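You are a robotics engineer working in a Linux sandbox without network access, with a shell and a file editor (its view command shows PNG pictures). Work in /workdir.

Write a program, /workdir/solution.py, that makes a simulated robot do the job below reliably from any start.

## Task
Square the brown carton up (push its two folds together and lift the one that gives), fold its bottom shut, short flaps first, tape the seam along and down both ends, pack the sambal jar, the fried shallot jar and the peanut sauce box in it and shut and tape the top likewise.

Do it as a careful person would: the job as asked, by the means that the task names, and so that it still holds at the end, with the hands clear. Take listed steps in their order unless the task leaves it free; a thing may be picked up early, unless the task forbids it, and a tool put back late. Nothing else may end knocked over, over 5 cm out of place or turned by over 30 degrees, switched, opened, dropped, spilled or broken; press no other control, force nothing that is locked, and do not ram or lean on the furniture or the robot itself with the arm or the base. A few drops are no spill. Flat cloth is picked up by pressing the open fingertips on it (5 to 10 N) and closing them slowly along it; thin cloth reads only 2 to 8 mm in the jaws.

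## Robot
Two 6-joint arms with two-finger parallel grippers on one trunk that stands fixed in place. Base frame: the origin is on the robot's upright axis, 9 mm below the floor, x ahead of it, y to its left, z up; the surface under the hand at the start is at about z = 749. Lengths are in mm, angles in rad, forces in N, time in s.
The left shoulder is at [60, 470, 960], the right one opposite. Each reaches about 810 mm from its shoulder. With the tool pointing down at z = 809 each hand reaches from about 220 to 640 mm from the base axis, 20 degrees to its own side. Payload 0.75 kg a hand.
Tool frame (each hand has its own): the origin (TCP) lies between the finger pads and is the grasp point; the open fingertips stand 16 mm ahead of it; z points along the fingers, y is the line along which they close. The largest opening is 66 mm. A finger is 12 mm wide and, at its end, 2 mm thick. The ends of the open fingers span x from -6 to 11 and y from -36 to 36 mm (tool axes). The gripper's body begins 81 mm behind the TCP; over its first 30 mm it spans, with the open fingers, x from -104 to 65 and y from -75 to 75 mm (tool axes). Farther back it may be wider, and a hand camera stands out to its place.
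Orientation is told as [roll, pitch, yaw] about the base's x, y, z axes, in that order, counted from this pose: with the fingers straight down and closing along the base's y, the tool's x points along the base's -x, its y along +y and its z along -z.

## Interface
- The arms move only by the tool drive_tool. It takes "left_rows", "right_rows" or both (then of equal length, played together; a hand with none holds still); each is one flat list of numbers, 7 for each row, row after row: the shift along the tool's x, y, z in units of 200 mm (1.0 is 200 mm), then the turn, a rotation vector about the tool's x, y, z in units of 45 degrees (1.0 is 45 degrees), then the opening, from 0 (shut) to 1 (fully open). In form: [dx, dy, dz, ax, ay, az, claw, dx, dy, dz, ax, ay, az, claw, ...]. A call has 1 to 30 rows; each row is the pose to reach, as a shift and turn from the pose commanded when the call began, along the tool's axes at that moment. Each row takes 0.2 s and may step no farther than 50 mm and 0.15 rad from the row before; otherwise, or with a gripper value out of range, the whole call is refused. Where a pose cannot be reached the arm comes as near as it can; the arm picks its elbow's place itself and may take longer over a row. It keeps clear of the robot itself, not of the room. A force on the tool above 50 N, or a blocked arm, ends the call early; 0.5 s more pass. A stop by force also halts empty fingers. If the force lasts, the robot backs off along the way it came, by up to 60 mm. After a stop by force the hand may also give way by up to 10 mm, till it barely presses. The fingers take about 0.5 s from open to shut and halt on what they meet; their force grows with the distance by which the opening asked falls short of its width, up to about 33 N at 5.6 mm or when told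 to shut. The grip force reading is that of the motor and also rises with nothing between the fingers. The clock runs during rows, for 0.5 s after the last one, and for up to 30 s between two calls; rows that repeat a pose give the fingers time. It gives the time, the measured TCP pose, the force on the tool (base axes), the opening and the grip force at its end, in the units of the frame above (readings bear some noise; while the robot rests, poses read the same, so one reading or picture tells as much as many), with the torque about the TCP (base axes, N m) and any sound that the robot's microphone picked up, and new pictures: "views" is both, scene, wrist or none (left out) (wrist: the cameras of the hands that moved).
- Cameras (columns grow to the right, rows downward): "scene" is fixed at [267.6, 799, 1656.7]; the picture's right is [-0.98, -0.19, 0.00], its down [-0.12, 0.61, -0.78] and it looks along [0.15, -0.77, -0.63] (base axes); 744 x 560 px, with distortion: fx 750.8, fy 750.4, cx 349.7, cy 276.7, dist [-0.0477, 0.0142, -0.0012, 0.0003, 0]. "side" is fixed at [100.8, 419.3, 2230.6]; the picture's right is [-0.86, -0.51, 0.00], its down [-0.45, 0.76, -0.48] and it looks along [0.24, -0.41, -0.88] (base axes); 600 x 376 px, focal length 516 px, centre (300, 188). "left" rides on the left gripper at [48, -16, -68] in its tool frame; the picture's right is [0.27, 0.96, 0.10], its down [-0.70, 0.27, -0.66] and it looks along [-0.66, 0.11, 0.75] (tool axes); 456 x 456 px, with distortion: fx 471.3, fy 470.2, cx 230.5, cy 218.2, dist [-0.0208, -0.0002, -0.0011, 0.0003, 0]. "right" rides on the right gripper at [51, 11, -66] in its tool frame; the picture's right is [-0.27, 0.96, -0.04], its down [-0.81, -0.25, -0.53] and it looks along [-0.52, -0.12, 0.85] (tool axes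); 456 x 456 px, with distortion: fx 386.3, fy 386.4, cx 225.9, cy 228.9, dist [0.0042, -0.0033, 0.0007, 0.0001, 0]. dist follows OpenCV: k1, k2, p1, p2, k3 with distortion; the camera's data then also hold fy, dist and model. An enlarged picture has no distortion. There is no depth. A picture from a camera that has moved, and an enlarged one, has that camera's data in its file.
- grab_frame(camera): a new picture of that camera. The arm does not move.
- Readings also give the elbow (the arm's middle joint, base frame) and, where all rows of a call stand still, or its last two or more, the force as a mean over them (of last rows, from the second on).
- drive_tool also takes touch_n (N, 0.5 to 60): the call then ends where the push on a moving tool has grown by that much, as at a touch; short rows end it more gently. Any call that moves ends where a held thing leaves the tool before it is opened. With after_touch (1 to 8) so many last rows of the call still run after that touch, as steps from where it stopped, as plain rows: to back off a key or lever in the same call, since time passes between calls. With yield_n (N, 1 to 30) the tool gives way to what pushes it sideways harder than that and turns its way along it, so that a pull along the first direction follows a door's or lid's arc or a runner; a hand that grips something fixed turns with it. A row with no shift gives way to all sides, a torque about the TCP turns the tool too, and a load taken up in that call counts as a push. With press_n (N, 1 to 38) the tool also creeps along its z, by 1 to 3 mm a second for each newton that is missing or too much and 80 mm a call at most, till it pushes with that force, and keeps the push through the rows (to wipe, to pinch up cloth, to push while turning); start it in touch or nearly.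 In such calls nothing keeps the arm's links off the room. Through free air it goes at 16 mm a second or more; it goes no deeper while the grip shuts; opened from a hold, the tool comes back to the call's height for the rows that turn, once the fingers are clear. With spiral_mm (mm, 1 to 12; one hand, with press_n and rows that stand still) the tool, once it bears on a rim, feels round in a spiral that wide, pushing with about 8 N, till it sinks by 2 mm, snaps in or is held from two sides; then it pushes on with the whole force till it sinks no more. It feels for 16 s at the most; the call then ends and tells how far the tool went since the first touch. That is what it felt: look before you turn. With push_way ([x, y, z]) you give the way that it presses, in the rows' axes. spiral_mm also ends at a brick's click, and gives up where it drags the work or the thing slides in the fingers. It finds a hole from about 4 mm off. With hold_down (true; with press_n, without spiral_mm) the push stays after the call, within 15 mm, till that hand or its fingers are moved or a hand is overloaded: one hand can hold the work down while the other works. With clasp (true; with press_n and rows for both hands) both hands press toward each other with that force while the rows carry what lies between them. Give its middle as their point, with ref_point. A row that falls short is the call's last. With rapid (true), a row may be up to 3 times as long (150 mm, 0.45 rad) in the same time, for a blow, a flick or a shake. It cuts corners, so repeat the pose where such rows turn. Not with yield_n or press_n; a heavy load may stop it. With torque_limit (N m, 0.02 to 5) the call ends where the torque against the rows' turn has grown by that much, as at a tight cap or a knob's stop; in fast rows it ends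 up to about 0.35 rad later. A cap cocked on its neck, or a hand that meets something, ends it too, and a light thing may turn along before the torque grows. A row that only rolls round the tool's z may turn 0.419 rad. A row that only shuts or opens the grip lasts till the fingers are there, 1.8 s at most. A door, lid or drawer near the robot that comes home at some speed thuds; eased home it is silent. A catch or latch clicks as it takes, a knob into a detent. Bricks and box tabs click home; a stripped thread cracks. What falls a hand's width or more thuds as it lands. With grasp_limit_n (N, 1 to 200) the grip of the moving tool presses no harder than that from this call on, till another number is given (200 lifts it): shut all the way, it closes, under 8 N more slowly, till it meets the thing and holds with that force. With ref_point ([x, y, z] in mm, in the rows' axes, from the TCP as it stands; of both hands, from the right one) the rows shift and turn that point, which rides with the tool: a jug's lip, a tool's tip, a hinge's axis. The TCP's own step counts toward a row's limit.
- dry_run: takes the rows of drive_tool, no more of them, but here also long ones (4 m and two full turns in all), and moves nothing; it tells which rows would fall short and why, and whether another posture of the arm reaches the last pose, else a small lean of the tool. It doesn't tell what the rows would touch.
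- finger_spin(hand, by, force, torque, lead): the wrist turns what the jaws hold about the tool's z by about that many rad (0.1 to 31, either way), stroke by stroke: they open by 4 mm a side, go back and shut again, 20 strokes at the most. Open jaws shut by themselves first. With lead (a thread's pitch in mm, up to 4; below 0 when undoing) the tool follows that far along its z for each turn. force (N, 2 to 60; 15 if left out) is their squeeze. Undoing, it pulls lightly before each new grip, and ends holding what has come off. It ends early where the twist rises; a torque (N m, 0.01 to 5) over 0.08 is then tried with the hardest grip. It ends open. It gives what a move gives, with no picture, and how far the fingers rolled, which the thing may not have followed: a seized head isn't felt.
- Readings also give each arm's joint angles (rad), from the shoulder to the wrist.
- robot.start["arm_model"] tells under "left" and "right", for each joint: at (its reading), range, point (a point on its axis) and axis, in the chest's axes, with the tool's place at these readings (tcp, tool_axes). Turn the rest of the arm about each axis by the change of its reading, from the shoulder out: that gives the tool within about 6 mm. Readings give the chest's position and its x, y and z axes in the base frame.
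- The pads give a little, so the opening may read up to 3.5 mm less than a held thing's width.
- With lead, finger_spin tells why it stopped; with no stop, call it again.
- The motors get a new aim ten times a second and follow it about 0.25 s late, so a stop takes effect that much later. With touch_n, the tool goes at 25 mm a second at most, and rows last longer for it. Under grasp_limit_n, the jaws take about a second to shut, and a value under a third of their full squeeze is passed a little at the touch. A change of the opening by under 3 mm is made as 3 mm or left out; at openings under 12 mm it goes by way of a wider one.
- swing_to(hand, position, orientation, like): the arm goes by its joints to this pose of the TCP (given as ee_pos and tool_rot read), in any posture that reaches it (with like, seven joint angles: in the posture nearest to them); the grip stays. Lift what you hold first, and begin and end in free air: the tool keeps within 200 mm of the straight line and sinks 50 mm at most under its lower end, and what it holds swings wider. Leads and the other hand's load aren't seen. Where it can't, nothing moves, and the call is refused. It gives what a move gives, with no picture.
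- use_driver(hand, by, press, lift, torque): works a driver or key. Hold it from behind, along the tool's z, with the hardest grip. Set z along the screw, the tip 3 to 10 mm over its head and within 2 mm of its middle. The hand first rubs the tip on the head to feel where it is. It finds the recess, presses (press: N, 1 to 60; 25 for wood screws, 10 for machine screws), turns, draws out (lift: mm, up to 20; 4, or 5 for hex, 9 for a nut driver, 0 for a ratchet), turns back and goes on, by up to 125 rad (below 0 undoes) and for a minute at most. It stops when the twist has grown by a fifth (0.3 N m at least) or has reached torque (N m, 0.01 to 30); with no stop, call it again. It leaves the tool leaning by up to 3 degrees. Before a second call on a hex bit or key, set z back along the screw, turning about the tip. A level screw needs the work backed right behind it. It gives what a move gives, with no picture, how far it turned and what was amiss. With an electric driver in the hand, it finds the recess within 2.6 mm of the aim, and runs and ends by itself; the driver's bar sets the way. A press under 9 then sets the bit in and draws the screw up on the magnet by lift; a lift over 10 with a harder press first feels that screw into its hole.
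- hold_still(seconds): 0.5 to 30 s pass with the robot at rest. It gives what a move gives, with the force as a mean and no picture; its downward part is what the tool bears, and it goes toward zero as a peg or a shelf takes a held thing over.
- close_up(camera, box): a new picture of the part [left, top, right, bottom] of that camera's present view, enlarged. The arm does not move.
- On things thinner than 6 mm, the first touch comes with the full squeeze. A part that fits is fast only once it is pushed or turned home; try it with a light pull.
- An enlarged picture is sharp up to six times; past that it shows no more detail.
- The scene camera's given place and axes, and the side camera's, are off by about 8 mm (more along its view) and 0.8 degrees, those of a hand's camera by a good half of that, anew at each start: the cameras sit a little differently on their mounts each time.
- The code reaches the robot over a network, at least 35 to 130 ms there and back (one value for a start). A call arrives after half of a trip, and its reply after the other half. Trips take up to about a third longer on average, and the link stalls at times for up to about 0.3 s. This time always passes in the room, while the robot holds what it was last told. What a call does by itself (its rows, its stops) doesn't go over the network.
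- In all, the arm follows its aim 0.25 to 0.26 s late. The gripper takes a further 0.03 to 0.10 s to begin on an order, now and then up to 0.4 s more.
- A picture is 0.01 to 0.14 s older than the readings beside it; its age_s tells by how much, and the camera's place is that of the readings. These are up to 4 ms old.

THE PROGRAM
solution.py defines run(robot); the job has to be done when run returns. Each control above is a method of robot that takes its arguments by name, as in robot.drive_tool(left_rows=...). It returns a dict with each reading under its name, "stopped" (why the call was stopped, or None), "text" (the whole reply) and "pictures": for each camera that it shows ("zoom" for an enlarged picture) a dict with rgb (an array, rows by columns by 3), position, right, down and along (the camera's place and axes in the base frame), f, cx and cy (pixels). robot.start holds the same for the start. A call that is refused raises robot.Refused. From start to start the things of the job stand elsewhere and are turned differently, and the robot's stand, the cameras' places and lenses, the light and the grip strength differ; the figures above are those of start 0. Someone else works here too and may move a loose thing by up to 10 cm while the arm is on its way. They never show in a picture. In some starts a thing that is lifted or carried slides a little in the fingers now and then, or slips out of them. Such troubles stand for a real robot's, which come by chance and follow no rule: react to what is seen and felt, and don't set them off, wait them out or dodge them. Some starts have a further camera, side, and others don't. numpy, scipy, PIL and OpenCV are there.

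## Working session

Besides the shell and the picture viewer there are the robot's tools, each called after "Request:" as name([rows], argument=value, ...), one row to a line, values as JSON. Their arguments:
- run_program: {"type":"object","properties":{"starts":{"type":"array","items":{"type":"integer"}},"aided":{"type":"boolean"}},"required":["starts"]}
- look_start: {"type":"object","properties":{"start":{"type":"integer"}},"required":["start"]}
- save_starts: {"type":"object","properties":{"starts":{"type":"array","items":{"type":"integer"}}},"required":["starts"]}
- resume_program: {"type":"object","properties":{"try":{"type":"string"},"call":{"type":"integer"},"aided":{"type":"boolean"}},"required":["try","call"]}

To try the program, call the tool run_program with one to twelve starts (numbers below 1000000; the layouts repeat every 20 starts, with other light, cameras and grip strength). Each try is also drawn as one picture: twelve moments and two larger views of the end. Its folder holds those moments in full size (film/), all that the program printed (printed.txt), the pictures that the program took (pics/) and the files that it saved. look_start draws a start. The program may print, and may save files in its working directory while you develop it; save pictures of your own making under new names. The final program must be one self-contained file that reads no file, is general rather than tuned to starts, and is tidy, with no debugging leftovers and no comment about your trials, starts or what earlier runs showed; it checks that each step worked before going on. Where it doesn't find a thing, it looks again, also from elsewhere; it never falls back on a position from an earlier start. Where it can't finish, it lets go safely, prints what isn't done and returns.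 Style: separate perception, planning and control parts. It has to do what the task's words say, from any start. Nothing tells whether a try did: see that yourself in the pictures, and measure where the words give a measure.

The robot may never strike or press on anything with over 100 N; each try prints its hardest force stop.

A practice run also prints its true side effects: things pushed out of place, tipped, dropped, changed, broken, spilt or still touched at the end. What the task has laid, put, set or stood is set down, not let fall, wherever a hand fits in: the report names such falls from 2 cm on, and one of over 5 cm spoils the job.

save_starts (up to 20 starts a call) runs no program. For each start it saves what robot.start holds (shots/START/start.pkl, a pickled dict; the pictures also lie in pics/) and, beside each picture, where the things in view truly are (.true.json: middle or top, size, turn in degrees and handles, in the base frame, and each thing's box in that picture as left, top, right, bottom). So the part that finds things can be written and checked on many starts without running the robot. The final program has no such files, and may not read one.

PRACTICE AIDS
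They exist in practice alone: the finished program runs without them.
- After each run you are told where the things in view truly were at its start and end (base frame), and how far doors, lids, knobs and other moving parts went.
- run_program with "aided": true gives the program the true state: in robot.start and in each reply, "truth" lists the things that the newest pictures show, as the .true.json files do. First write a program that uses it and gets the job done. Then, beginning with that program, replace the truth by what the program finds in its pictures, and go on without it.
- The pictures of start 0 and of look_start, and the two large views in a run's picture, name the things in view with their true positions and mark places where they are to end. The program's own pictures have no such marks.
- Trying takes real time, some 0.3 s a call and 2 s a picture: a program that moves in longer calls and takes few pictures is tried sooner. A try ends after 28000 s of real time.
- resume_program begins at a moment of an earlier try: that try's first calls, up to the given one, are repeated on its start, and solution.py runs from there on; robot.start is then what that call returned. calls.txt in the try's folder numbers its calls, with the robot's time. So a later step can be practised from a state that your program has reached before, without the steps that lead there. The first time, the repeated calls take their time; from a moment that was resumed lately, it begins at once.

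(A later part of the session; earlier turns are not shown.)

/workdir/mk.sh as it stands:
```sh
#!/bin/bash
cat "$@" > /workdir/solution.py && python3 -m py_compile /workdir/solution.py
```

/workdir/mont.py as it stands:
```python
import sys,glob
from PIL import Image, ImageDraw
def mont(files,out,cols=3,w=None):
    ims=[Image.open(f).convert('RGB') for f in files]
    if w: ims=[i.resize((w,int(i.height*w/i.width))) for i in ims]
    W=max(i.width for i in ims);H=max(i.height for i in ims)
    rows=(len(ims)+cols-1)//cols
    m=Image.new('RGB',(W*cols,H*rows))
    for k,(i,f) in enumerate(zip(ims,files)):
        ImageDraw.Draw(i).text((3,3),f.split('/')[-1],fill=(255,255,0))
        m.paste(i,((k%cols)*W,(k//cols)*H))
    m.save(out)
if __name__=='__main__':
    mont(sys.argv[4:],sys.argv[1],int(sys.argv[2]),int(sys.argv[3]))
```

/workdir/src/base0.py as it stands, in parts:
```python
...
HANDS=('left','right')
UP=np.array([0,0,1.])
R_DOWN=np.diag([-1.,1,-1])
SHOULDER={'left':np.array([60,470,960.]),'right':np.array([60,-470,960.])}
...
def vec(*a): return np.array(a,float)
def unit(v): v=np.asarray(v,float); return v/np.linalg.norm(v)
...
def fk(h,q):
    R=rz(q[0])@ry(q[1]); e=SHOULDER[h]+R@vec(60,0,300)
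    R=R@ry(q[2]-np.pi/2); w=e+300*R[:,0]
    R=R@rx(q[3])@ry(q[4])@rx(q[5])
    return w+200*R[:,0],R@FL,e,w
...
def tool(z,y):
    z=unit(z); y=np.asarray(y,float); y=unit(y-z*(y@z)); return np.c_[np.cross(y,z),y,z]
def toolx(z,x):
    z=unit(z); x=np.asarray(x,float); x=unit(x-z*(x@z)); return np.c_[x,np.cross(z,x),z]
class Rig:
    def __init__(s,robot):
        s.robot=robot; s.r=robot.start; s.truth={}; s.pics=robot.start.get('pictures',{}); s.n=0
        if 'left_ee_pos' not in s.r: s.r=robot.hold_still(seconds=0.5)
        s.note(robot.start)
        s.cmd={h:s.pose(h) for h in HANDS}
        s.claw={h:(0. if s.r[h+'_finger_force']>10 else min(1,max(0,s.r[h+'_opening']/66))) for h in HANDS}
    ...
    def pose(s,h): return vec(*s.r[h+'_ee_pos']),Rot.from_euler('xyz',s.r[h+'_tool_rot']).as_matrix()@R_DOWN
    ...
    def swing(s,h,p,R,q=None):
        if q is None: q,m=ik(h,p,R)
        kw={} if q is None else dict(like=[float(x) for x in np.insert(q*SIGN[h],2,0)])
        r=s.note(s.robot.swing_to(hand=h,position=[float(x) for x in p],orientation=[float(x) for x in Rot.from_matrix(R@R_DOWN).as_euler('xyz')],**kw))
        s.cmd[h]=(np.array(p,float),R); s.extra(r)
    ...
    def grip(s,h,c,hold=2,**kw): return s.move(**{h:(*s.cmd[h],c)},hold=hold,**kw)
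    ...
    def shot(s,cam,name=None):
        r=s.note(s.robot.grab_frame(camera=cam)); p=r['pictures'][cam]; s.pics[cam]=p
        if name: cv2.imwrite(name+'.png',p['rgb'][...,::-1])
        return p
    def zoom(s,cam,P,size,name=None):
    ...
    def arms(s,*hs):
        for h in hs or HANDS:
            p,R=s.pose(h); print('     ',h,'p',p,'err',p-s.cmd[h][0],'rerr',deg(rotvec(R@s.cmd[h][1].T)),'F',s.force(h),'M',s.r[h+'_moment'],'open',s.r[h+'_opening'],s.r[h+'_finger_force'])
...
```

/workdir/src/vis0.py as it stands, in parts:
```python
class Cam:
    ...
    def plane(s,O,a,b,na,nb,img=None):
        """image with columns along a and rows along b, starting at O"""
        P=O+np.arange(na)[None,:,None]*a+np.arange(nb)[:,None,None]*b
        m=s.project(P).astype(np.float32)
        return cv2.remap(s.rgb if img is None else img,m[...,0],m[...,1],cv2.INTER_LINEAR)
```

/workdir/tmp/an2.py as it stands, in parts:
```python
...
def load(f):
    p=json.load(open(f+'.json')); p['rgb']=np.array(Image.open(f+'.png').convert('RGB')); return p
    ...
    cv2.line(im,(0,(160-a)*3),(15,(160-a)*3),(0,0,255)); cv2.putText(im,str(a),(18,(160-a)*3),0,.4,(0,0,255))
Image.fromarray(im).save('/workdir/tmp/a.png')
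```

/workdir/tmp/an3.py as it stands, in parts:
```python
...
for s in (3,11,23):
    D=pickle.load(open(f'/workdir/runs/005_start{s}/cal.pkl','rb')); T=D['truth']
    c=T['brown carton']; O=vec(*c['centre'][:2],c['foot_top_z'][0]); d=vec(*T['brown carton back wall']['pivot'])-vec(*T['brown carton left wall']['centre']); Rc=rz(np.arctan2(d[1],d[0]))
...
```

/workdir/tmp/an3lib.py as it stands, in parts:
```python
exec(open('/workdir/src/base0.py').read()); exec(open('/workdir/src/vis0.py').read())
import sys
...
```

```bash
cd /workdir
cat > tmp/an7.py <<'EOF'
exec(open('/workdir/src/base0.py').read()); exec(open('/workdir/src/vis0.py').read())
ims=[]
for s in range(20):
    st=pickle.load(open(f'/workdir/shots/{s}/start.pkl','rb')); c=Cam(st['pictures']['side']); print(s,c.pos,c.f,st['pictures']['left']['f'],st['pictures']['right']['f'])
    res=4
    im=c.plane(vec(1150,850,742),vec(0,-res,0),vec(-res,0,0),490,290)
    px=lambda x,y:(int((850-y)/res),int((1150-x)/res))
    for h in HANDS: cv2.circle(im,px(*SHOULDER[h][:2]),590//res,(0,0,255),1)
    for x in range(200,1001,200):
        for y in range(-800,801,200): cv2.circle(im,px(x,y),2 if (x,y)==(400,0) else 1,(0,255,0),-1)
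    cv2.putText(im,str(s),(3,15),0,.6,(255,255,0),2)
    ims.append(im)
cv2.imwrite('/workdir/tmp/a.png',np.vstack([np.hstack(ims[i:i+4]) for i in range(0,20,4)])[...,::-1])
EOF
python3 tmp/an7.py
```

```text
0 [ 100.8  419.3 2230.6] 516.5 471.3 386.3
1 [ 355.  -164.9 1775.6] 475.6 405.2 432.8
2 [ 586.9  223.6 2041.8] 516.5 434.8 435.5
3 [   0.9   70.7 2080. ] 516.5 448.0 382.7
4 [  13.8   21.5 2242.2] 516.5 462.6 452.2
5 [  16.3  -74.5 1749.7] 516.5 447.3 458.1
6 [ 259.2 -141.8 1736.3] 371.2 375.1 388.6
7 [ 216.7  135.5 2067.7] 511.7 447.0 414.5
8 [ 266.2 -101.4 1731.7] 336.0 374.1 398.4
9 [ 346.8 -205.4 1788. ] 392.4 436.1 405.8
10 [ 284.5   56.5 1822.1] 309.9 400.1 420.6
11 [ 286.1 -288.9 1727.5] 516.5 406.0 438.6
12 [ 202.4  -96.7 1799.2] 317.1 378.4 394.6
13 [ 109.6  240.5 2027.9] 516.5 475.7 386.5
14 [ 141.1  155.6 2070. ] 495.6 469.0 405.1
15 [  92.6 -188.8 1730.1] 516.5 441.0 446.6
16 [  61.6  152.4 1693.3] 359.8 456.3 403.3
17 [  -1.5 -224.7 2086.7] 516.5 383.7 391.5
18 [ 321.9  107.8 1796.3] 320.6 409.2 388.9
19 [ 463.4  -50.3 1831.8] 423.7 431.5 444.7
```

View /workdir/tmp/a.png

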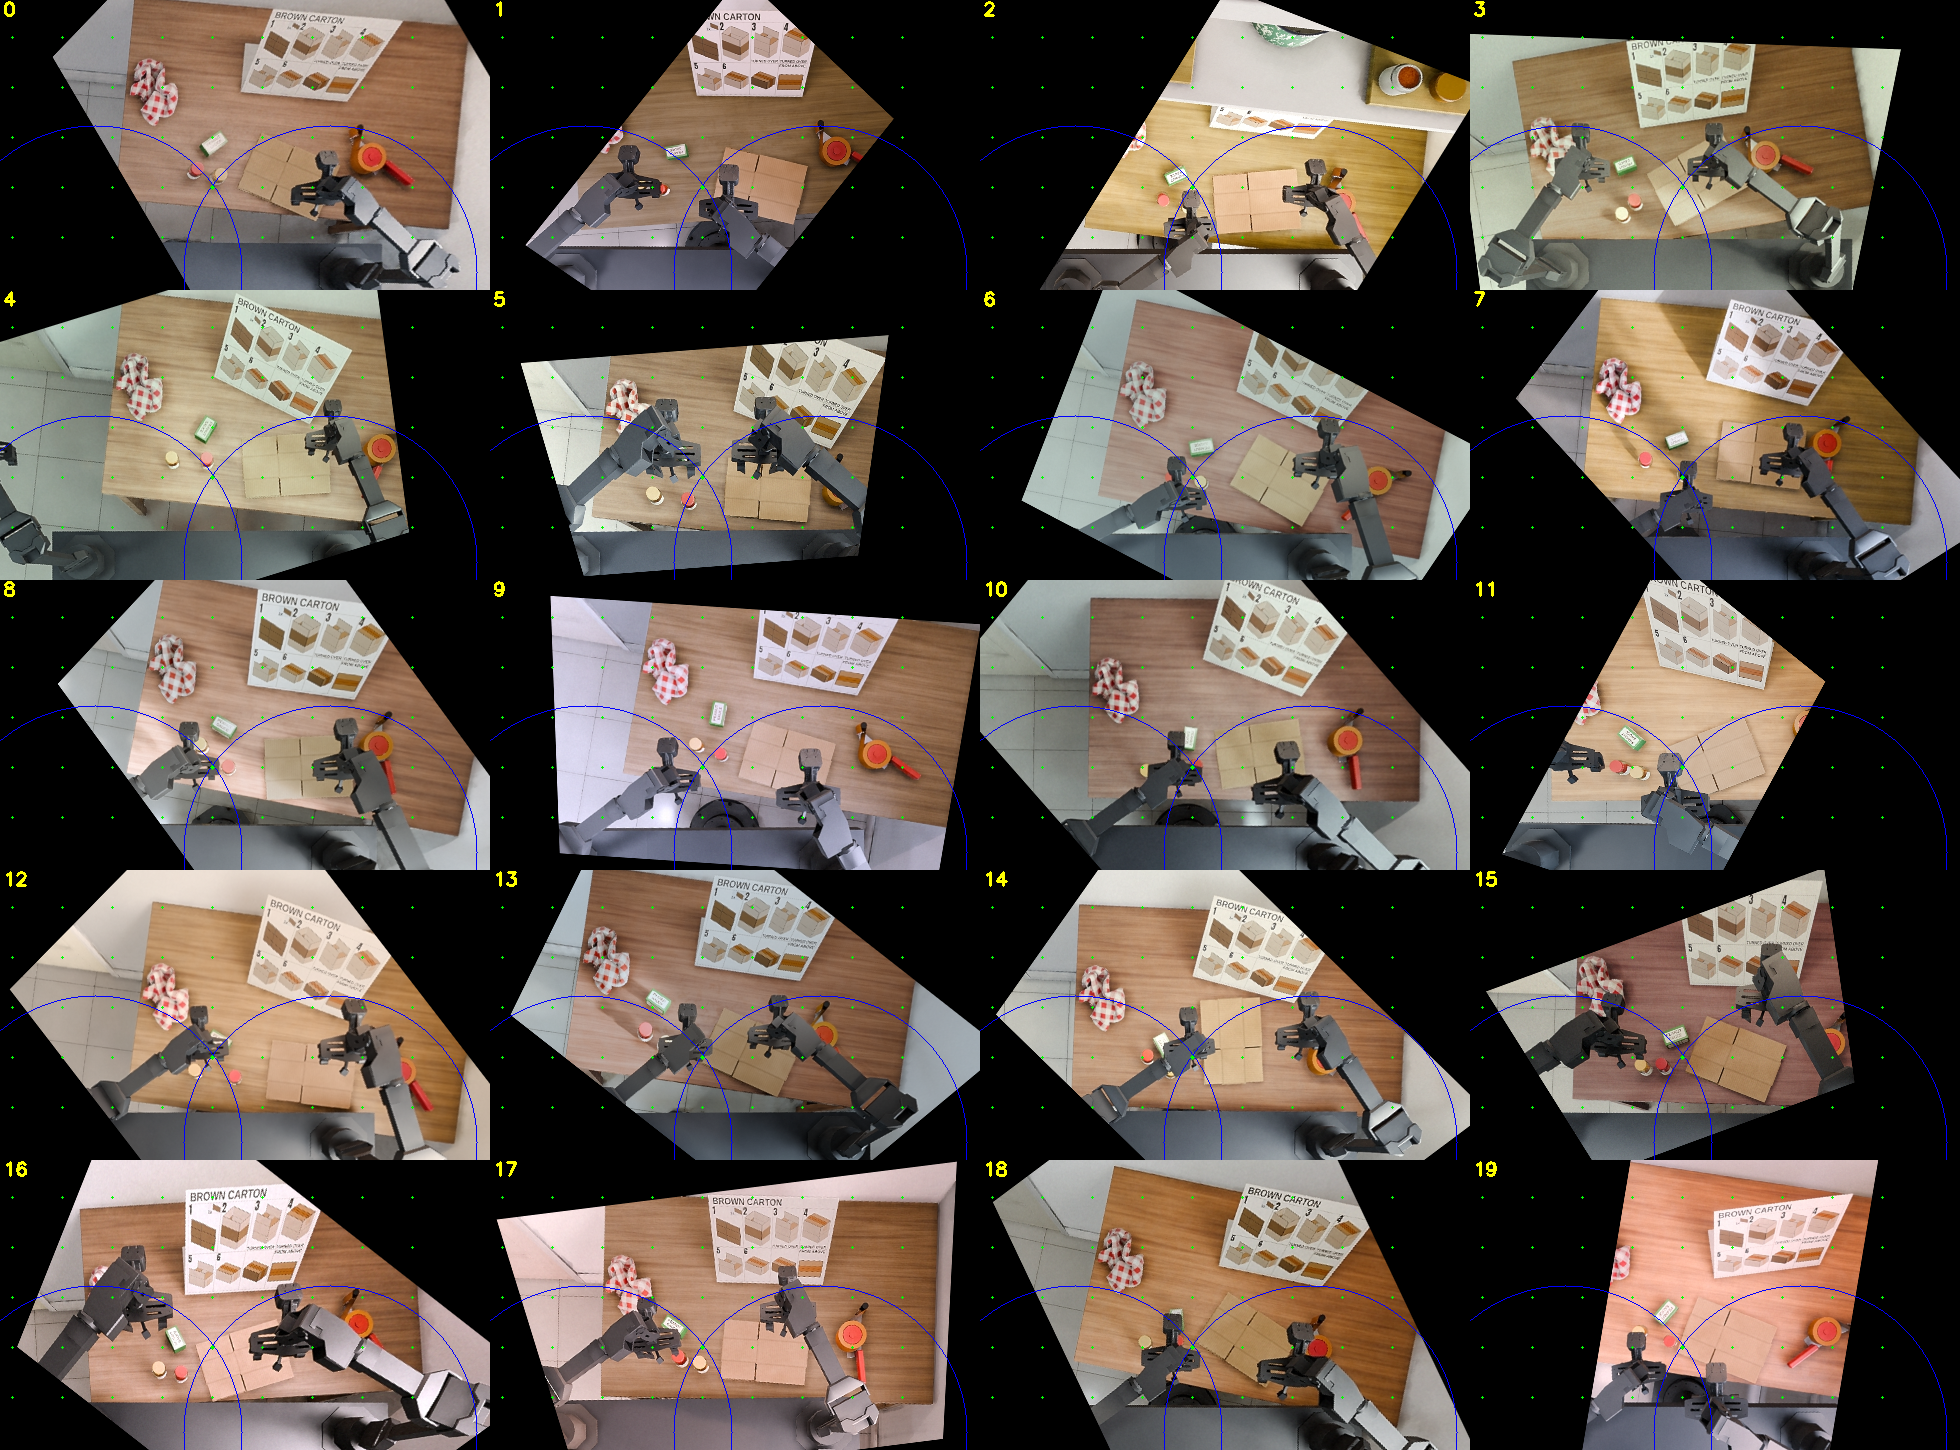

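```bash
cd /workdir; cat > exp/e3.py <<'EOF'
def run(robot):
    g=Rig(robot); c=robot.start['pictures']['scene']; out=[]
    g.swing('left',vec(200,600,1000),R_DOWN)
    P=vec(420,-330,1000); d=unit(P-c['position'])
    z=unit(np.cross(d,np.cross(d,UP)))
    for R,cl in ((tool(z,-d),1),(toolx(z,d),1),(toolx(z,d),0),(tool(-d,vec(-1,0,0)),1)):
        g.grip('right',cl,hold=4)
        g.swing('right',P,R); p,R=g.pose('right')
        out.append(dict(pose=(p,R),q=g.q('right'),pic=g.zoom('scene',p-100*R[:,2],360),wide=g.shot('scene')))
    pickle.dump(out,open('hand.pkl','wb'))
EOF
./mk.sh src/base0.py exp/e3.py
cat > tmp/an8.py <<'EOF'
exec(open('/workdir/src/base0.py').read())
X=[]
for s in (3,11,23):
    D=pickle.load(open(f'/workdir/runs/005_start{s}/cal.pkl','rb'))
    for x in D['data']:
        h=x['h']
        def U(q):
            p,R,e,w=fk(h,q); return (0.8*(e[2]*.65)+0.8*(e[2]+w[2])/2+0.85*(w[2]+90*R[2,2]))*9.81e-3
        q=x['q']; G=np.array([(U(q+1e-4*np.eye(6)[i])-U(q))/1e-4 for i in range(6)])
        X.append((x['q']-x['qc'],x['qc']-x['q0'],G))
E,S,G=np.array(X).transpose(1,0,2)
im=np.full((600,1500,3),255,np.uint8)
for j in range(6):
    ox,oy=(j%3)*500+250,(j//3)*300+150
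    cv2.line(im,(ox-240,oy),(ox+240,oy),(0,0,0)); cv2.line(im,(ox,oy-140),(ox,oy+140),(0,0,0))
    for k in (-1,-.5,.5,1): cv2.line(im,(ox-5,int(oy-k*80)),(ox+5,int(oy-k*80)),(0,0,0))
    gm=np.abs(G[:,j]).max()+1e-6; x=G[:,j]/gm if j not in (0,5) else S[:,j]/np.abs(S[:,j]).max()
    cv2.putText(im,f'j{j} gmax {gm:.2f}',(ox-240,oy-130),0,.5,(0,0,0))
    for a,e,s in zip(x,E[:,j],S[:,j]): cv2.circle(im,(int(ox+a*230),int(oy-deg(e)*80)),2,(0,0,255) if s>.05 else (255,0,0) if s<-.05 else (0,160,0),-1)
cv2.imwrite('/workdir/tmp/a.png',im)
EOF
python3 tmp/an8.py
```

```text
(no output)
```

View /workdir/tmp/a.png

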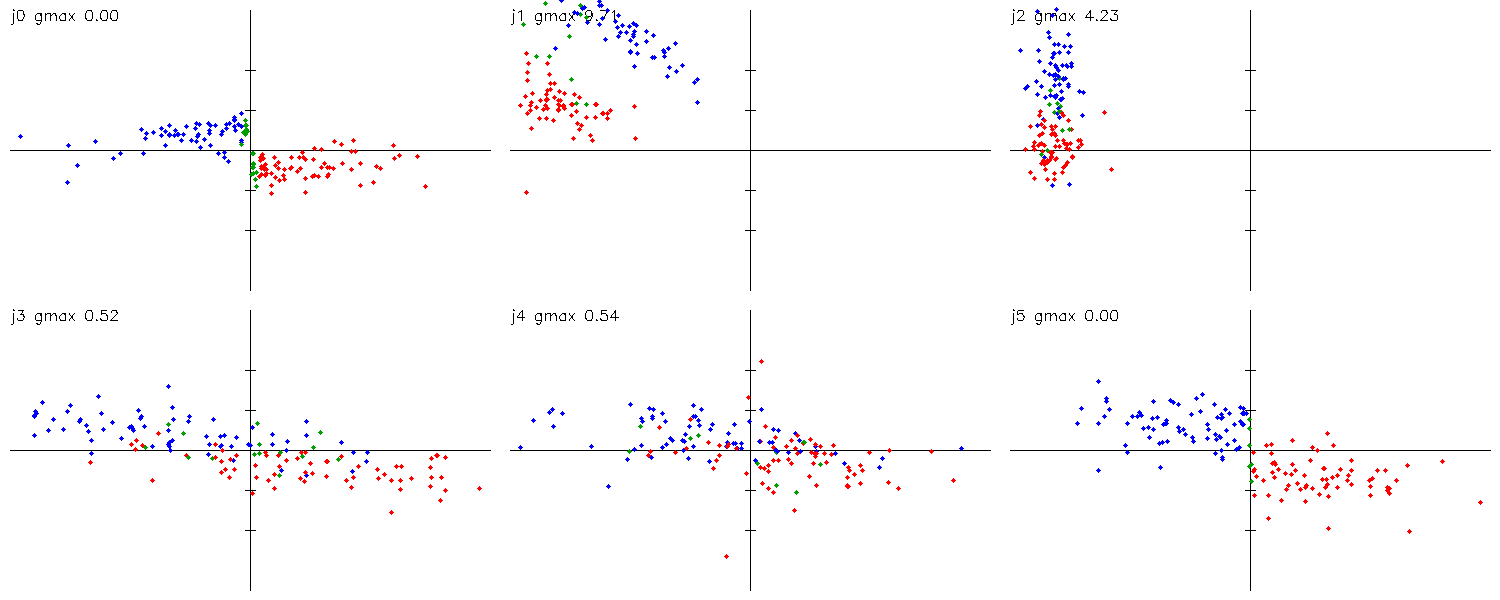

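Request:
run_program(starts=[0])

```text
start 0: the program crashed; ended at 15 s after 15 calls; force stops 0; side effects: none; picture: runs/006_start0/film.png
truly, at the start (base frame, mm): brown carton middle [470.0, -225.0, 750.0], turned -113.0 degrees; sambal jar middle [459.0, 84.0, 785.0], turned -77.0 degrees; brown carton inside top [431.0, -209.0, 822.0], turned -113.0 degrees; fried shallot jar middle [437.0, -6.0, 785.0], turned -99.0 degrees; peanut sauce box middle [567.0, 11.0, 768.0], turned -53.0 degrees; brown carton left bottom flap middle [408.0, -166.0, 757.0], turned to 0.0 degrees (shut 90.0, open 0.0); brown carton front bottom flap middle [393.0, -193.0, 750.0], turned to 0.0 degrees (shut 90.0, open 0.0); brown carton back bottom flap middle [338.0, -321.0, 759.0], turned to 0.0 degrees (shut 90.0, open 0.0); brown carton left wall middle [482.0, -198.0, 757.0], turned to 2.0 degrees (shut 90.0, open 0.0); brown carton back wall middle [415.0, -354.0, 759.0], turned to 178.0 degrees (shut 90.0, open 0.0); brown carton left top flap middle [555.0, -229.0, 757.0], turned to 0.0 degrees (shut 90.0, open 0.0); brown carton front top flap middle [547.0, -258.0, 750.0], turned to 0.0 degrees (shut 90.0, open 0.0); brown carton back top flap middle [492.0, -387.0, 759.0], turned to 0.0 degrees (shut 90.0, open 0.0)
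truly, at the end (base frame, mm): brown carton middle [470.0, -225.0, 750.0], turned -113.0 degrees; sambal jar middle [459.0, 84.0, 785.0], turned -77.0 degrees; brown carton inside top [431.0, -209.0, 822.0], turned -113.0 degrees; fried shallot jar middle [437.0, -6.0, 785.0], turned -99.0 degrees; peanut sauce box middle [567.0, 11.0, 768.0], turned -53.0 degrees; brown carton back wall middle [415.0, -354.0, 759.0], turned to 178.0 degrees (shut 90.0, open 0.0); brown carton back bottom flap middle [338.0, -321.0, 759.0], turned to 0.0 degrees (shut 90.0, open 0.0); brown carton back top flap middle [492.0, -387.0, 759.0], turned to 0.0 degrees (shut 90.0, open 0.0); brown carton left wall middle [482.0, -198.0, 757.0], turned to 2.0 degrees (shut 90.0, open 0.0); brown carton front bottom flap middle [393.0, -193.0, 750.0], turned to 0.0 degrees (shut 90.0, open 0.0); brown carton front top flap middle [547.0, -258.0, 750.0], turned to 0.0 degrees (shut 90.0, open 0.0); brown carton left bottom flap middle [408.0, -166.0, 757.0], turned to 0.0 degrees (shut 90.0, open 0.0); brown carton left top flap middle [555.0, -229.0, 757.0], turned to 0.0 degrees (shut 90.0, open 0.0); red tape gun middle [494.0, -620.0, 778.0], turned 52.0 degrees
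truly, parts that move: brown carton left bottom flap turns from 90 (shut) to 0 (open) degrees: 0 at the start, 0 to 0 on the way, 0 at the end; brown carton front bottom flap turns from 90 (shut) to 0 (open) degrees: 0 at the start, 0 to 0 on the way, 0 at the end; brown carton back bottom flap turns from 90 (shut) to 0 (open) degrees: 0 at the start, 0 to 0 on the way, 0 at the end; brown carton left wall turns from 90 (shut) to 0 (open) degrees: 2 at the start, 2 to 2 on the way, 2 at the end; brown carton back wall turns from 90 (shut) to 0 (open) degrees: 178 at the start, 178 to 178 on the way, 178 at the end; brown carton left top flap turns from 90 (shut) to 0 (open) degrees: 0 at the start, 0 to 0 on the way, 0 at the end; brown carton front top flap turns from 90 (shut) to 0 (open) degrees: 0 at the start, 0 to 0 on the way, 0 at the end; brown carton back top flap turns from 90 (shut) to 0 (open) degrees: 0 at the start, 0 to 0 on the way, 0 at the end
Traceback (most recent call last):
  File "solution.py", line 146, in run
    g.swing('right',P,R); p,R=g.pose('right')
    ~~~~~~~^^^^^^^^^^^^^
  File "solution.py", line 67, in swing
    r=s.note(s.robot.swing_to(hand=h,position=[float(x) for x in p],orientation=[float(x) for x in Rot.from_matrix(R@R_DOWN).as_euler('xyz')],**kw))
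             ~~~~~~~~~~~~~~~~^^^^^^^^^^^^^^^^^^^^^^^^^^^^^^^^^^^^^^^^^^^^^^^^^^^^^^^^^^^^^^^^^^^^^^^^^^^^^^^^^^^^^^^^^^^^^^^^^^^^^^^^^^^^^^^^^^^^^^
Refused: it found no way there; nothing moved
```

```bash
cd /workdir; ls runs/006_start0/pics/*.png; cat > tmp/an9.py <<'EOF'
exec(open('/workdir/src/base0.py').read()); exec(open('/workdir/src/vis0.py').read())
import json,glob
from PIL import Image
def load(f):
    p=json.load(open(f+'.json')); p['rgb']=np.array(Image.open(f+'.png').convert('RGB')); return p
fs=sorted(glob.glob('/workdir/runs/006_start0/pics/*zoom.png'))
c=Cam(load(fs[0][:-4])); P=vec(420,-330,1000); d=unit(P-c.pos); z=unit(np.cross(d,np.cross(d,UP))); ims=[]
for f,R,k in zip(fs,(tool(z,-d),toolx(z,d),toolx(z,d)),(0,1,1)):
    c=Cam(load(f[:-4])); a=R[:,k]; b=R[:,2]
    im=c.plane(P-140*a-270*b,a/2.4,b/2.4,620,760); im=(255*(im/255)**.6).astype(np.uint8)
    for x in range(-120,120,20):
        cv2.putText(im,str(x),(int((x+140)*2.4)-8,12),0,.35,(0,0,255))
        for y in range(-260,50,20): cv2.circle(im,(int((x+140)*2.4),int((y+270)*2.4)),1,(255,0,0),-1)
    for y in range(-260,50,20): cv2.putText(im,str(y),(2,int((y+270)*2.4)+3),0,.35,(0,0,255))
    ims.append(im)
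Image.fromarray(np.hstack(ims)).save('/workdir/tmp/a.png')
EOF
python3 tmp/an9.py
```

```text
runs/006_start0/pics/000_left.png
runs/006_start0/pics/000_right.png
runs/006_start0/pics/000_scene.png
runs/006_start0/pics/000_side.png
runs/006_start0/pics/004_zoom.png
runs/006_start0/pics/005_scene.png
runs/006_start0/pics/008_zoom.png
runs/006_start0/pics/009_scene.png
runs/006_start0/pics/012_zoom.png
runs/006_start0/pics/013_scene.png
```

View /workdir/tmp/a.png

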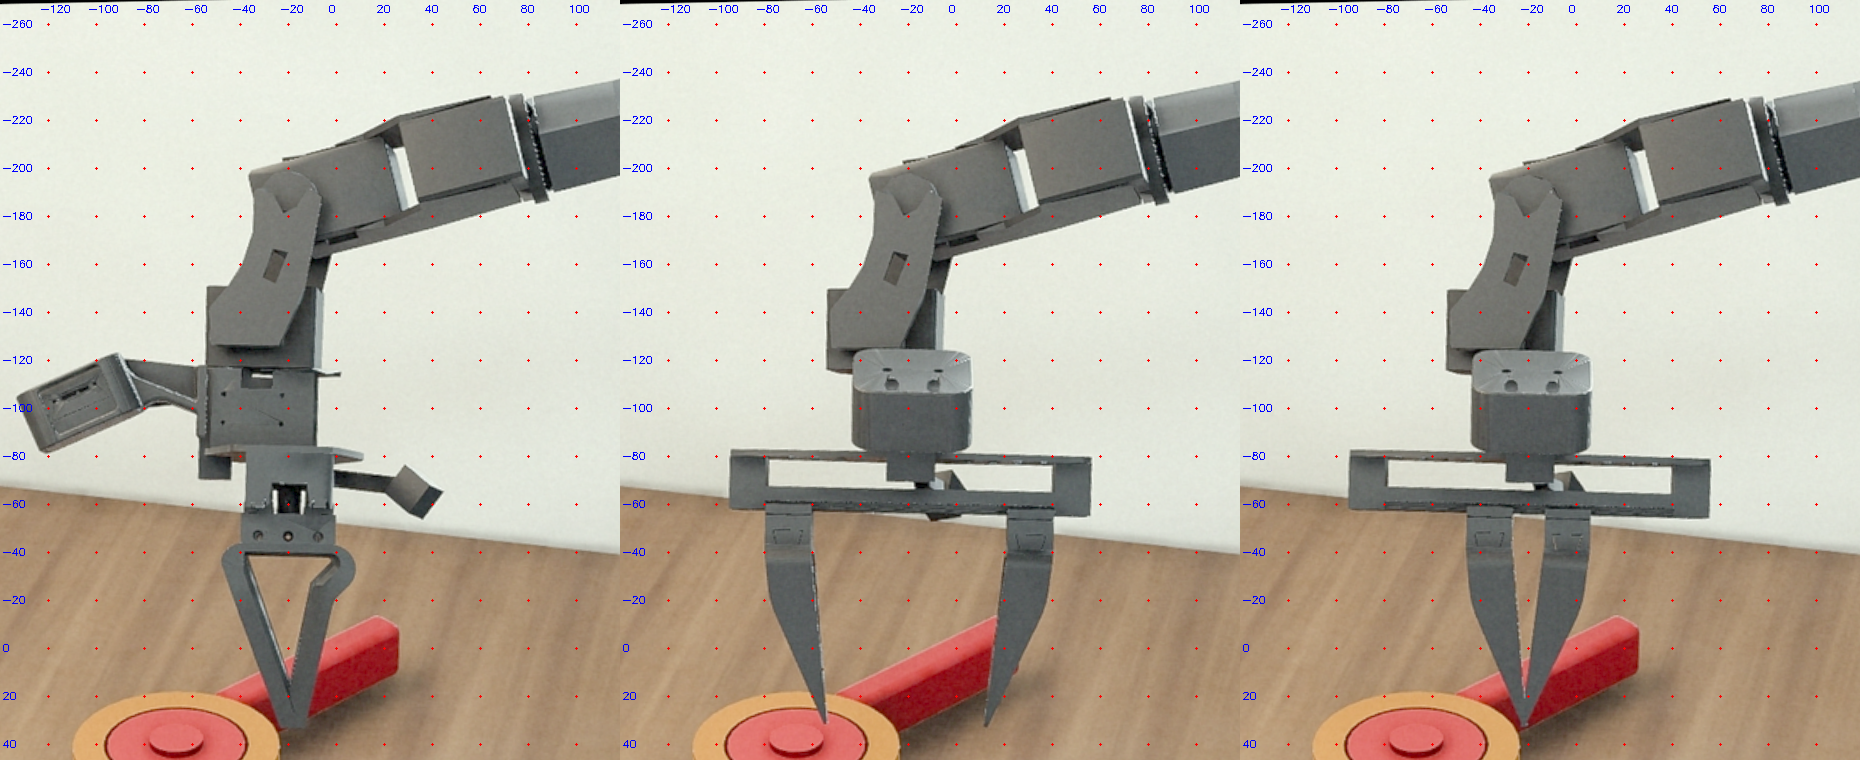

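```bash
cd /workdir
cat > src/a_geometry.py <<'EOF'
import itertools
from dataclasses import dataclass, field, replace

import cv2
import numpy as np
from scipy.spatial.transform import Rotation

# ======================================================================================
# Geometry. Lengths are in mm, angles in rad, poses are 4 x 4 matrices in the base frame.
# ======================================================================================

X, Y, UP = np.eye(3)
HANDS = ("left", "right")
OTHER = {"left": "right", "right": "left"}
rad, deg = np.radians, np.degrees


class Trouble(Exception):
    """A step cannot be planned or did not work."""


def vec(*values):
    return np.array(values, float)


def norm(v):
    return np.linalg.norm(v, axis=-1)


def unit(v):
    v = np.asarray(v, float)
    return v / np.maximum(norm(v), 1e-12)[..., None]


def wrap(angle, period=2 * np.pi):
    return (angle + period / 2) % period - period / 2


def heading(v):
    return np.arctan2(v[1], v[0])


def along(yaw):
    return vec(np.cos(yaw), np.sin(yaw), 0)


def level(v):
    return np.asarray(v, float) * [1, 1, 0]


def expm(rotvec):
    return cv2.Rodrigues(np.asarray(rotvec, float))[0]


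def logm(R):
    return Rotation.from_matrix(R).as_rotvec()


def frame(R=np.eye(3), p=(0, 0, 0)):
    T = np.eye(4)
    T[:3, :3], T[:3, 3] = R, p
    return T


def shift(*p):
    return frame(p=np.ravel(p))


def spin(axis, angle):
    """Turn about coordinate axis 0, 1 or 2; an array of angles gives an array of poses."""
    T = np.zeros(np.shape(angle) + (4, 4))
    i, j = (axis + 1) % 3, (axis + 2) % 3
    T[..., axis, axis] = T[..., 3, 3] = 1
    T[..., i, i] = T[..., j, j] = np.cos(angle)
    T[..., j, i] = np.sin(angle)
    T[..., i, j] = -T[..., j, i]
    return T


def planar(x, y, z, yaw):
    return shift(x, y, z) @ spin(2, yaw)


def nudge(v):
    """Pose from three shifts and a rotation vector."""
    return frame(expm(v[3:6]), v[:3])


def about(point, rotvec):
    R = expm(rotvec)
    return frame(R, point - R @ point)


def inv(T):
    return frame(T[:3, :3].T, -T[:3, :3].T @ T[:3, 3])


def apply(T, points):
    return np.asarray(points, float) @ T[:3, :3].T + T[:3, 3]


def gap(A, B):
    """Distance and angle between two poses."""
    cos = (np.einsum("...ij,...ij", A[..., :3, :3], B[..., :3, :3]) - 1) / 2
    return norm(A[..., :3, 3] - B[..., :3, 3]), np.arccos(np.clip(cos, -1, 1))


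def blend(A, B, t):
    R = A[:3, :3] @ expm(t * logm(A[:3, :3].T @ B[:3, :3]))
    return frame(R, (1 - t) * A[:3, 3] + t * B[:3, 3])


def aim(z, x=None, y=None):
    """Axes with this z, and with x or y as near as can be to the direction given."""
    z = unit(z)
    x = unit(np.cross(y, z) if x is None else x - z * (x @ z))
    return np.c_[x, np.cross(z, x), z]


def lean(toward, angle):
    """The direction straight down, swung by an angle toward a level direction."""
    return unit(level(toward)) * np.sin(angle) - UP * np.cos(angle)


CORNERS = np.array(list(itertools.product((-1., 1.), repeat=3)))


@dataclass
class Box:
    pose: np.ndarray
    half: np.ndarray

    @classmethod
    def spanning(cls, low, high, pose=np.eye(4)):
        low, high = np.asarray(low, float), np.asarray(high, float)
        return cls(pose @ shift((low + high) / 2), np.abs(high - low) / 2)

    def corners(self):
        return apply(self.pose, CORNERS * self.half)

    def distance(self, points):
        out = np.abs((points - self.pose[:3, 3]) @ self.pose[:3, :3]) - self.half
        return norm(np.maximum(out, 0)) + np.minimum(out.max(-1), 0)


def beads(a, b, count):
    """A row of spheres (x, y, z, radius) from one to another."""
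    return np.linspace(a, b, count)

EOF
cat > src/b_kinematics.py <<'EOF'

# ======================================================================================
# Kinematics
# ======================================================================================

TOOL_DOWN = np.diag([-1., 1., -1.])
FINGERTIP = 16.
OPENING = 66.


def tips_at(point, R):
    """Tool pose that puts the point between the fingertips at a place."""
    return frame(R, point - FINGERTIP * R[:, 2])


class Arm:
    """One arm's geometry: as its motors tell it, and as it truly is once calibrated."""

    UPPER = vec(60, 0, 300)
    FORE, HAND = 300., 200.
    # Expected size of each error: joint zeros, base shift and turn, camera mount shift and
    # turn, link lengths, link skews.
    ERROR_SCALE = np.r_[.04, .012, .012, .08, .04, .06, 3, 3, 3, .008, .008, .004,
                        4, 4, 4, .008, .008, .001, 1, 1, .003, .003, .005, .003]
    # Lag of each joint behind its command in degrees: friction, its growth for each N m of
    # load, and the sag for each N m.
    FRICTION = rad([.25, .22, .42, .15, .15, .4])
    LOAD_FRICTION = rad([0, .062, 0, 0, 0, 0])
    SAG = rad([0, .17, .16, .65, .65, 3.])

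    def __init__(self, hand, start):
        model = start["arm_model"][hand]
        self.hand = hand
        self.shoulder = vec(*start["chest position"]) + model["point"][1]
        self.sign = vec(-1, 1, 1, -1, 1, -1) if hand == "left" else np.ones(6)
        self.low, self.high = np.delete(model["range"], 2, 0).T
        self.camera_place = apply(inv(self.read_pose(start)), start["pictures"][hand]["position"])
        self.set_error(np.zeros(len(self.ERROR_SCALE)))
        self.ideal = self.fixed

    def set_error(self, e):
        self.error = e
        self.mount = nudge(e[12:18])
        self.fixed = [shift(self.shoulder) @ nudge(e[6:12]),
                      spin(0, e[20]),
                      shift(self.UPPER + e[18] * UP) @ spin(0, e[21]) @ spin(1, -np.pi / 2),
                      spin(2, e[22]) @ shift(self.FORE + e[19], 0, 0),
                      spin(2, e[23]),
                      shift(self.HAND, 0, 0) @ spin(1, np.pi / 2)]

    def read_pose(self, reading):
        R = Rotation.from_euler("xyz", reading[self.hand + "_tool_rot"]).as_matrix()
        return frame(R @ TOOL_DOWN, reading[self.hand + "_ee_pos"])

    def read_joints(self, reading):
        rough = np.delete(reading[self.hand + "_joint angles"], 2) * self.sign
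        fine = self._joints(shift(-self.shoulder) @ self.read_pose(reading), rough)
        return fine if fine is not None and np.abs(fine - rough).max() < .01 else rough

    def links(self, q, ideal=False):
        """Frames of the six links, the tool's last, for one set of joint readings or many."""
        q = np.asarray(q) + (0 if ideal else self.error[:6])
        T, frames = np.eye(4), []
        for i, (fixed, axis) in enumerate(zip(self.ideal if ideal else self.fixed, (2, 1, 1, 0, 1, 2))):
            T = T @ fixed @ spin(axis, q[..., i])
            frames.append(T)
        return frames

    def tool(self, q, ideal=False):
        return self.links(q, ideal)[-1]

    def _joints(self, T, near):
        wrist = T[:3, 3] - self.HAND * T[:3, 2]
        out, upper = np.hypot(*wrist[:2]), norm(self.UPPER)
        cos = (wrist @ wrist - upper ** 2 - self.FORE ** 2) / (2 * upper * self.FORE)
        if abs(cos) > 1:
            return None
        bend, crank = np.arccos(cos), np.arctan2(self.UPPER[0], self.UPPER[2])
        slope = np.arctan2(out, wrist[2]) - np.arctan2(self.FORE * np.sin(bend), upper + self.FORE * cos)
        M = (spin(2, heading(wrist)) @ spin(1, slope + bend - np.pi / 2))[:3, :3].T @ T[:3, :3]
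        q = vec(heading(wrist), slope - crank, bend + crank, np.arctan2(M[1, 2], -M[2, 2]),
                np.arccos(np.clip(M[0, 2], -1, 1)), np.arctan2(M[0, 1], -M[0, 0]))
        if near is None:
            return q
        flipped = q * [1, 1, 1, 1, -1, 1] + [0, 0, 0, np.pi, 0, np.pi]
        return near + min(wrap(q - near), wrap(flipped - near), key=lambda d: np.abs(d).sum())

    def joints(self, T, near=None):
        """Joint readings at which the tool truly has this pose, or None."""
        zero, wish, base = self.error[:6], T, inv(self.fixed[0])
        for _ in range(2):
            q = self._joints(base @ wish, None if near is None else near + zero)
            if q is None:
                return None
            near = q - zero
            wish = T @ inv(self.tool(near)) @ wish
        return near if self.leeway(near) > 0 else None

    def leeway(self, q):
        """How far (rad) a posture is from the joints' ends, a stretched arm and a straight wrist."""
        ends = np.minimum(q - self.low, self.high - q).min(-1) - .02
        return np.minimum(ends, np.minimum(q[..., 2] - .36, np.abs(q[..., 4]) - .1))

    def follow(self, q, poses, step=8.):
        """Joint path from a posture along straight lines through these poses, or None."""
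        path, here = [q], self.tool(q)
        for there in poses:
            distance, angle = gap(here, there)
            count = int(max(distance, angle * 150) / step) + 1
            for i in range(1, count + 1):
                q = self.joints(blend(here, there, i / count), path[-1])
                if q is None or np.abs(q - path[-1]).max() > .2 + step / 40:
                    return None
                path.append(q)
            here = there
        return np.array(path)

    def weight_torque(self, q, load=(0., (0, 0, 0))):
        """Torque (N m) that the arm's weight and a load (kg, place on the tool) put on each joint."""
        frames = self.links(q)
        parts = [(1, .8, .65 * self.UPPER), (2, .8, (self.FORE / 2, 0, 0)), (5, .85, (0, 0, -110)), (5, *load)]
        torque = np.zeros(6)
        for link, mass, place in parts:
            place = apply(frames[link], place)
            for i, axis in enumerate((2, 1, 1, 0, 1, 2)[:link + 1]):
                lever, pivot = place - frames[i][:3, 3], frames[i][:3, axis]
                torque[i] += 9.81e-3 * mass * (lever[0] * pivot[1] - lever[1] * pivot[0])
        return torque

    def parts(self, opening):
        """The arm's convex parts, each as its link and its spheres."""
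        parts = [(1, beads((0, 0, 0, 55), (0, 0, 300, 40), 7)),
                 (2, beads((-30, 0, 0, 55), (50, 0, 0, 52), 3)),
                 (2, beads((80, 0, 0, 32), (300, 0, 0, 30), 9)),
                 (4, beads((25, 0, 5, 28), (60, 0, 12, 31), 3)),
                 (5, beads((-12, 0, -140, 30), (-12, 0, -115, 30), 2)),
                 (5, np.r_[beads((-50, 0, -125, 14), (-62, 0, -125, 14), 2),
                           *[beads((-78, y, -122, 19), (-98, y, -113, 18), 2) for y in (-11, 11)]]),
                 (5, np.r_[*[beads((x, -64, -86, 14), (x, 64, -86, 14), 11) for x in (-8, 8)]]),
                 (5, beads((22, 0, -88, 10), (*(self.camera_place + [3, 0, -11]), 15), 3))]
        for side in (-1, 1):
            y = side * opening / 2
            parts.append((5, np.r_[*[np.r_[beads((4 * e, y + 1.5 * side, 14, 2), (13 * e, y + 14 * side, -36, 9), 9),
                                           beads((18 * e, y + 16 * side, -50, 10), (10 * e, y + 16 * side, -66, 10), 2)]
                                     for e in (-1, 1)]]))
        return parts

    def spheres(self, q, opening, held=None):
        """Centres (for each posture) and radii of spheres that cover the arm and what it holds."""
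        frames = self.links(np.atleast_2d(q))
        parts = self.parts(opening) + ([] if held is None else [(5, held)])
        centres = [s[:, :3] @ frames[link][:, :3, :3].transpose(0, 2, 1) + frames[link][:, None, :3, 3]
                   for link, s in parts]
        return np.concatenate(centres, 1), np.concatenate([s[:, 3] for _, s in parts])

EOF
cat > src/c_control.py <<'EOF'

# ======================================================================================
# Control
# ======================================================================================

class Stopped(Trouble):
    """The robot ended a move by itself."""


@dataclass
class Drive:
    """What one arm has been told."""
    goal: np.ndarray                 # the joint readings wished for
    sent: np.ndarray                 # the pose last commanded
    claw: float = 1.
    way: np.ndarray = field(default_factory=lambda: np.zeros(6))     # each joint's last direction
    trim: np.ndarray = field(default_factory=lambda: np.zeros(6))    # learned from its lag
    load: tuple = (0., (0, 0, 0))
    held: np.ndarray = None          # spheres that cover what it holds, in the tool's frame


class Rig:
    """Drives both arms along joint paths, making up for their friction and sag."""

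    ROW_TIME, MAX_ROWS = .2, 30

    def __init__(self, robot):
        self.robot = robot
        self.reading = robot.start
        self.arms = {h: Arm(h, robot.start) for h in HANDS}
        self.drives = {h: Drive(self.joints(h), self.arms[h].read_pose(self.reading), self.opening(h) / OPENING)
                       for h in HANDS}

    def joints(self, hand):
        return self.arms[hand].read_joints(self.reading)

    def tool(self, hand):
        return self.arms[hand].tool(self.joints(hand))

    def tips(self, hand):
        return apply(self.tool(hand), FINGERTIP * UP)

    def goal(self, hand):
        return self.arms[hand].tool(self.drives[hand].goal)

    def opening(self, hand):
        return float(np.clip(self.reading[hand + "_opening"], 0, OPENING))

    def wait(self, seconds):
        self.reading = self.robot.hold_still(seconds=seconds)

    def _command(self, hand, q):
        """The pose to command so that the joints come to read q."""
        arm, drive = self.arms[hand], self.drives[hand]
        step = q - drive.goal
        drive.way = np.clip(drive.way + step / .002, -1, 1)
        drive.trim = drive.trim * np.exp(-np.abs(step).max() / .6)
        drive.goal = q
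        torque = arm.weight_torque(q, drive.load)
        ahead = drive.way * (arm.FRICTION + arm.LOAD_FRICTION * np.abs(torque)) - arm.SAG * torque + drive.trim
        return arm.tool(np.clip(q + ahead, arm.low + .003, arm.high - .003), ideal=True)

    def _send(self, rows, **options):
        """Play rows of (pose, claw) for each hand, splitting steps and calls that are too long."""
        played = {h: [(self.drives[h].sent, None)] for h in rows}
        for row in zip(*rows.values()):
            last = [played[h][-1][0] for h in rows]
            parts = 1 + int(max(max(np.divide(gap(a, b), (48, .145))) for a, (b, _) in zip(last, row)))
            for hand, a, (b, claw) in zip(rows, last, row):
                played[hand] += [(blend(a, b, (i + 1) / parts), claw) for i in range(parts)]
        count = len(next(iter(played.values()))) - 1
        for chunk in np.array_split(np.arange(1, count + 1), -(-count // self.MAX_ROWS)):
            arguments = {}
            for hand in rows:
                back, flat = inv(self.drives[hand].sent), []
                for pose, claw in (played[hand][i] for i in chunk):
                    step = back @ pose
                    flat += [*(step[:3, 3] / 200), *(logm(step[:3, :3]) / rad(45)), claw]
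                    self.drives[hand].sent, self.drives[hand].claw = pose, claw
                arguments[hand + "_rows"] = [float(v) for v in flat]
            self.reading = self.robot.drive_tool(**arguments, **options)
            short = [line for line in self.reading["text"].splitlines() if "out of reach" in line]
            if self.reading["stopped"] or short:
                for hand in rows:
                    self._restart(hand, known=bool(self.reading["stopped"]))
                raise Stopped(self.reading["stopped"] or short[0])

    def _restart(self, hand, known):
        """Go on from where an arm has come to rest after a move that did not end as told."""
        arm, drive = self.arms[hand], self.drives[hand]
        drive.goal, drive.sent = self.joints(hand), arm.read_pose(self.reading)
        drive.way, drive.trim = np.zeros(6), np.zeros(6)
        if not known:
            drive.sent = self._command(hand, drive.goal)
            try:
                self.reading = self.robot.swing_to(
                    hand=hand, position=drive.sent[:3, 3].tolist(), like=self.reading[hand + "_joint angles"],
                    orientation=Rotation.from_matrix(drive.sent[:3, :3] @ TOOL_DOWN).as_euler("xyz").tolist())
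            except self.robot.Refused:
                pass

    def play(self, paths, speed=150., **options):
        """Move along joint paths (of equal length if both hands move), starting and ending gently."""
        effort = 0
        for hand, path in paths.items():
            poses = self.arms[hand].tool(path)
            distance, angle = gap(poses[:-1], poses[1:])
            turn = np.maximum(angle, .6 * np.abs(np.diff(path, axis=0)).max(1))
            effort = np.maximum(effort, np.maximum(distance / speed, turn / min(.65, speed / 180)))
        clock = np.r_[0, np.cumsum(effort + 1e-6)]
        count = int(np.ceil(clock[-1] / self.ROW_TIME)) + 2
        pace = np.minimum(np.minimum(np.arange(1, count + 1), np.arange(count, 0, -1)), 3)
        times = np.cumsum(pace) / pace.sum() * clock[-1]
        rows = {}
        for hand, path in paths.items():
            samples = np.array([np.interp(times, clock, column) for column in np.transpose(path)]).T
            rows[hand] = [(self._command(hand, q), self.drives[hand].claw) for q in samples]
        self._send(rows, **options)

    def lines(self, ways):
        """Joint paths of equal length that take each hand straight through its poses."""
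        legs = {h: [self.drives[h].goal[None]] for h in ways}
        for poses in zip(*ways.values(), strict=True):
            found = [self.arms[h].follow(legs[h][-1][-1], [pose]) for h, pose in zip(ways, poses)]
            for hand, path in zip(ways, found):
                if path is None:
                    raise Trouble(f"a way of the {hand} hand is out of its reach")
            share = np.linspace(0, 1, max(map(len, found)))[1:]
            for hand, path in zip(ways, found):
                legs[hand].append(np.array([np.interp(share, np.linspace(0, 1, len(path)), c) for c in path.T]).T)
        return {h: np.concatenate(leg) for h, leg in legs.items()}

    def move(self, ways, speed=100., settle=False, **options):
        """Take each hand straight to a pose, or through a list of poses."""
        self.play(self.lines({h: w if isinstance(w, list) else [w] for h, w in ways.items()}), speed, **options)
        if settle:
            self.settle(*ways)

    def move_by(self, hand, step, speed=100., **options):
        self.move({hand: shift(step) @ self.goal(hand)}, speed, **options)

    def settle(self, *hands, within=1.2):
        """In free air, work off what the joints still lag."""
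        for _ in range(4):
            rows = {}
            for hand in hands:
                drive = self.drives[hand]
                distance, angle = gap(self.tool(hand), self.goal(hand))
                if max(distance, 150 * angle) > within:
                    lag = drive.goal - self.joints(hand)
                    off = np.abs(lag) > .0012
                    drive.trim = np.clip(drive.trim + .85 * lag * off, -.05, .05)
                    drive.way = np.where(off, np.sign(lag), drive.way)
                    rows[hand] = [(self._command(hand, drive.goal), drive.claw)] * 2
            if not rows:
                return
            self._send(rows)

    def grip(self, hand, opening, force=200, rows=6):
        """Set the fingers to an opening (mm), or shut them with a force; gives the opening reached."""
        self._send({hand: [(self.drives[hand].sent, opening / OPENING)] * rows}, grasp_limit_n=force)
        return self.opening(hand)

EOF
```

```text
(no output)
```

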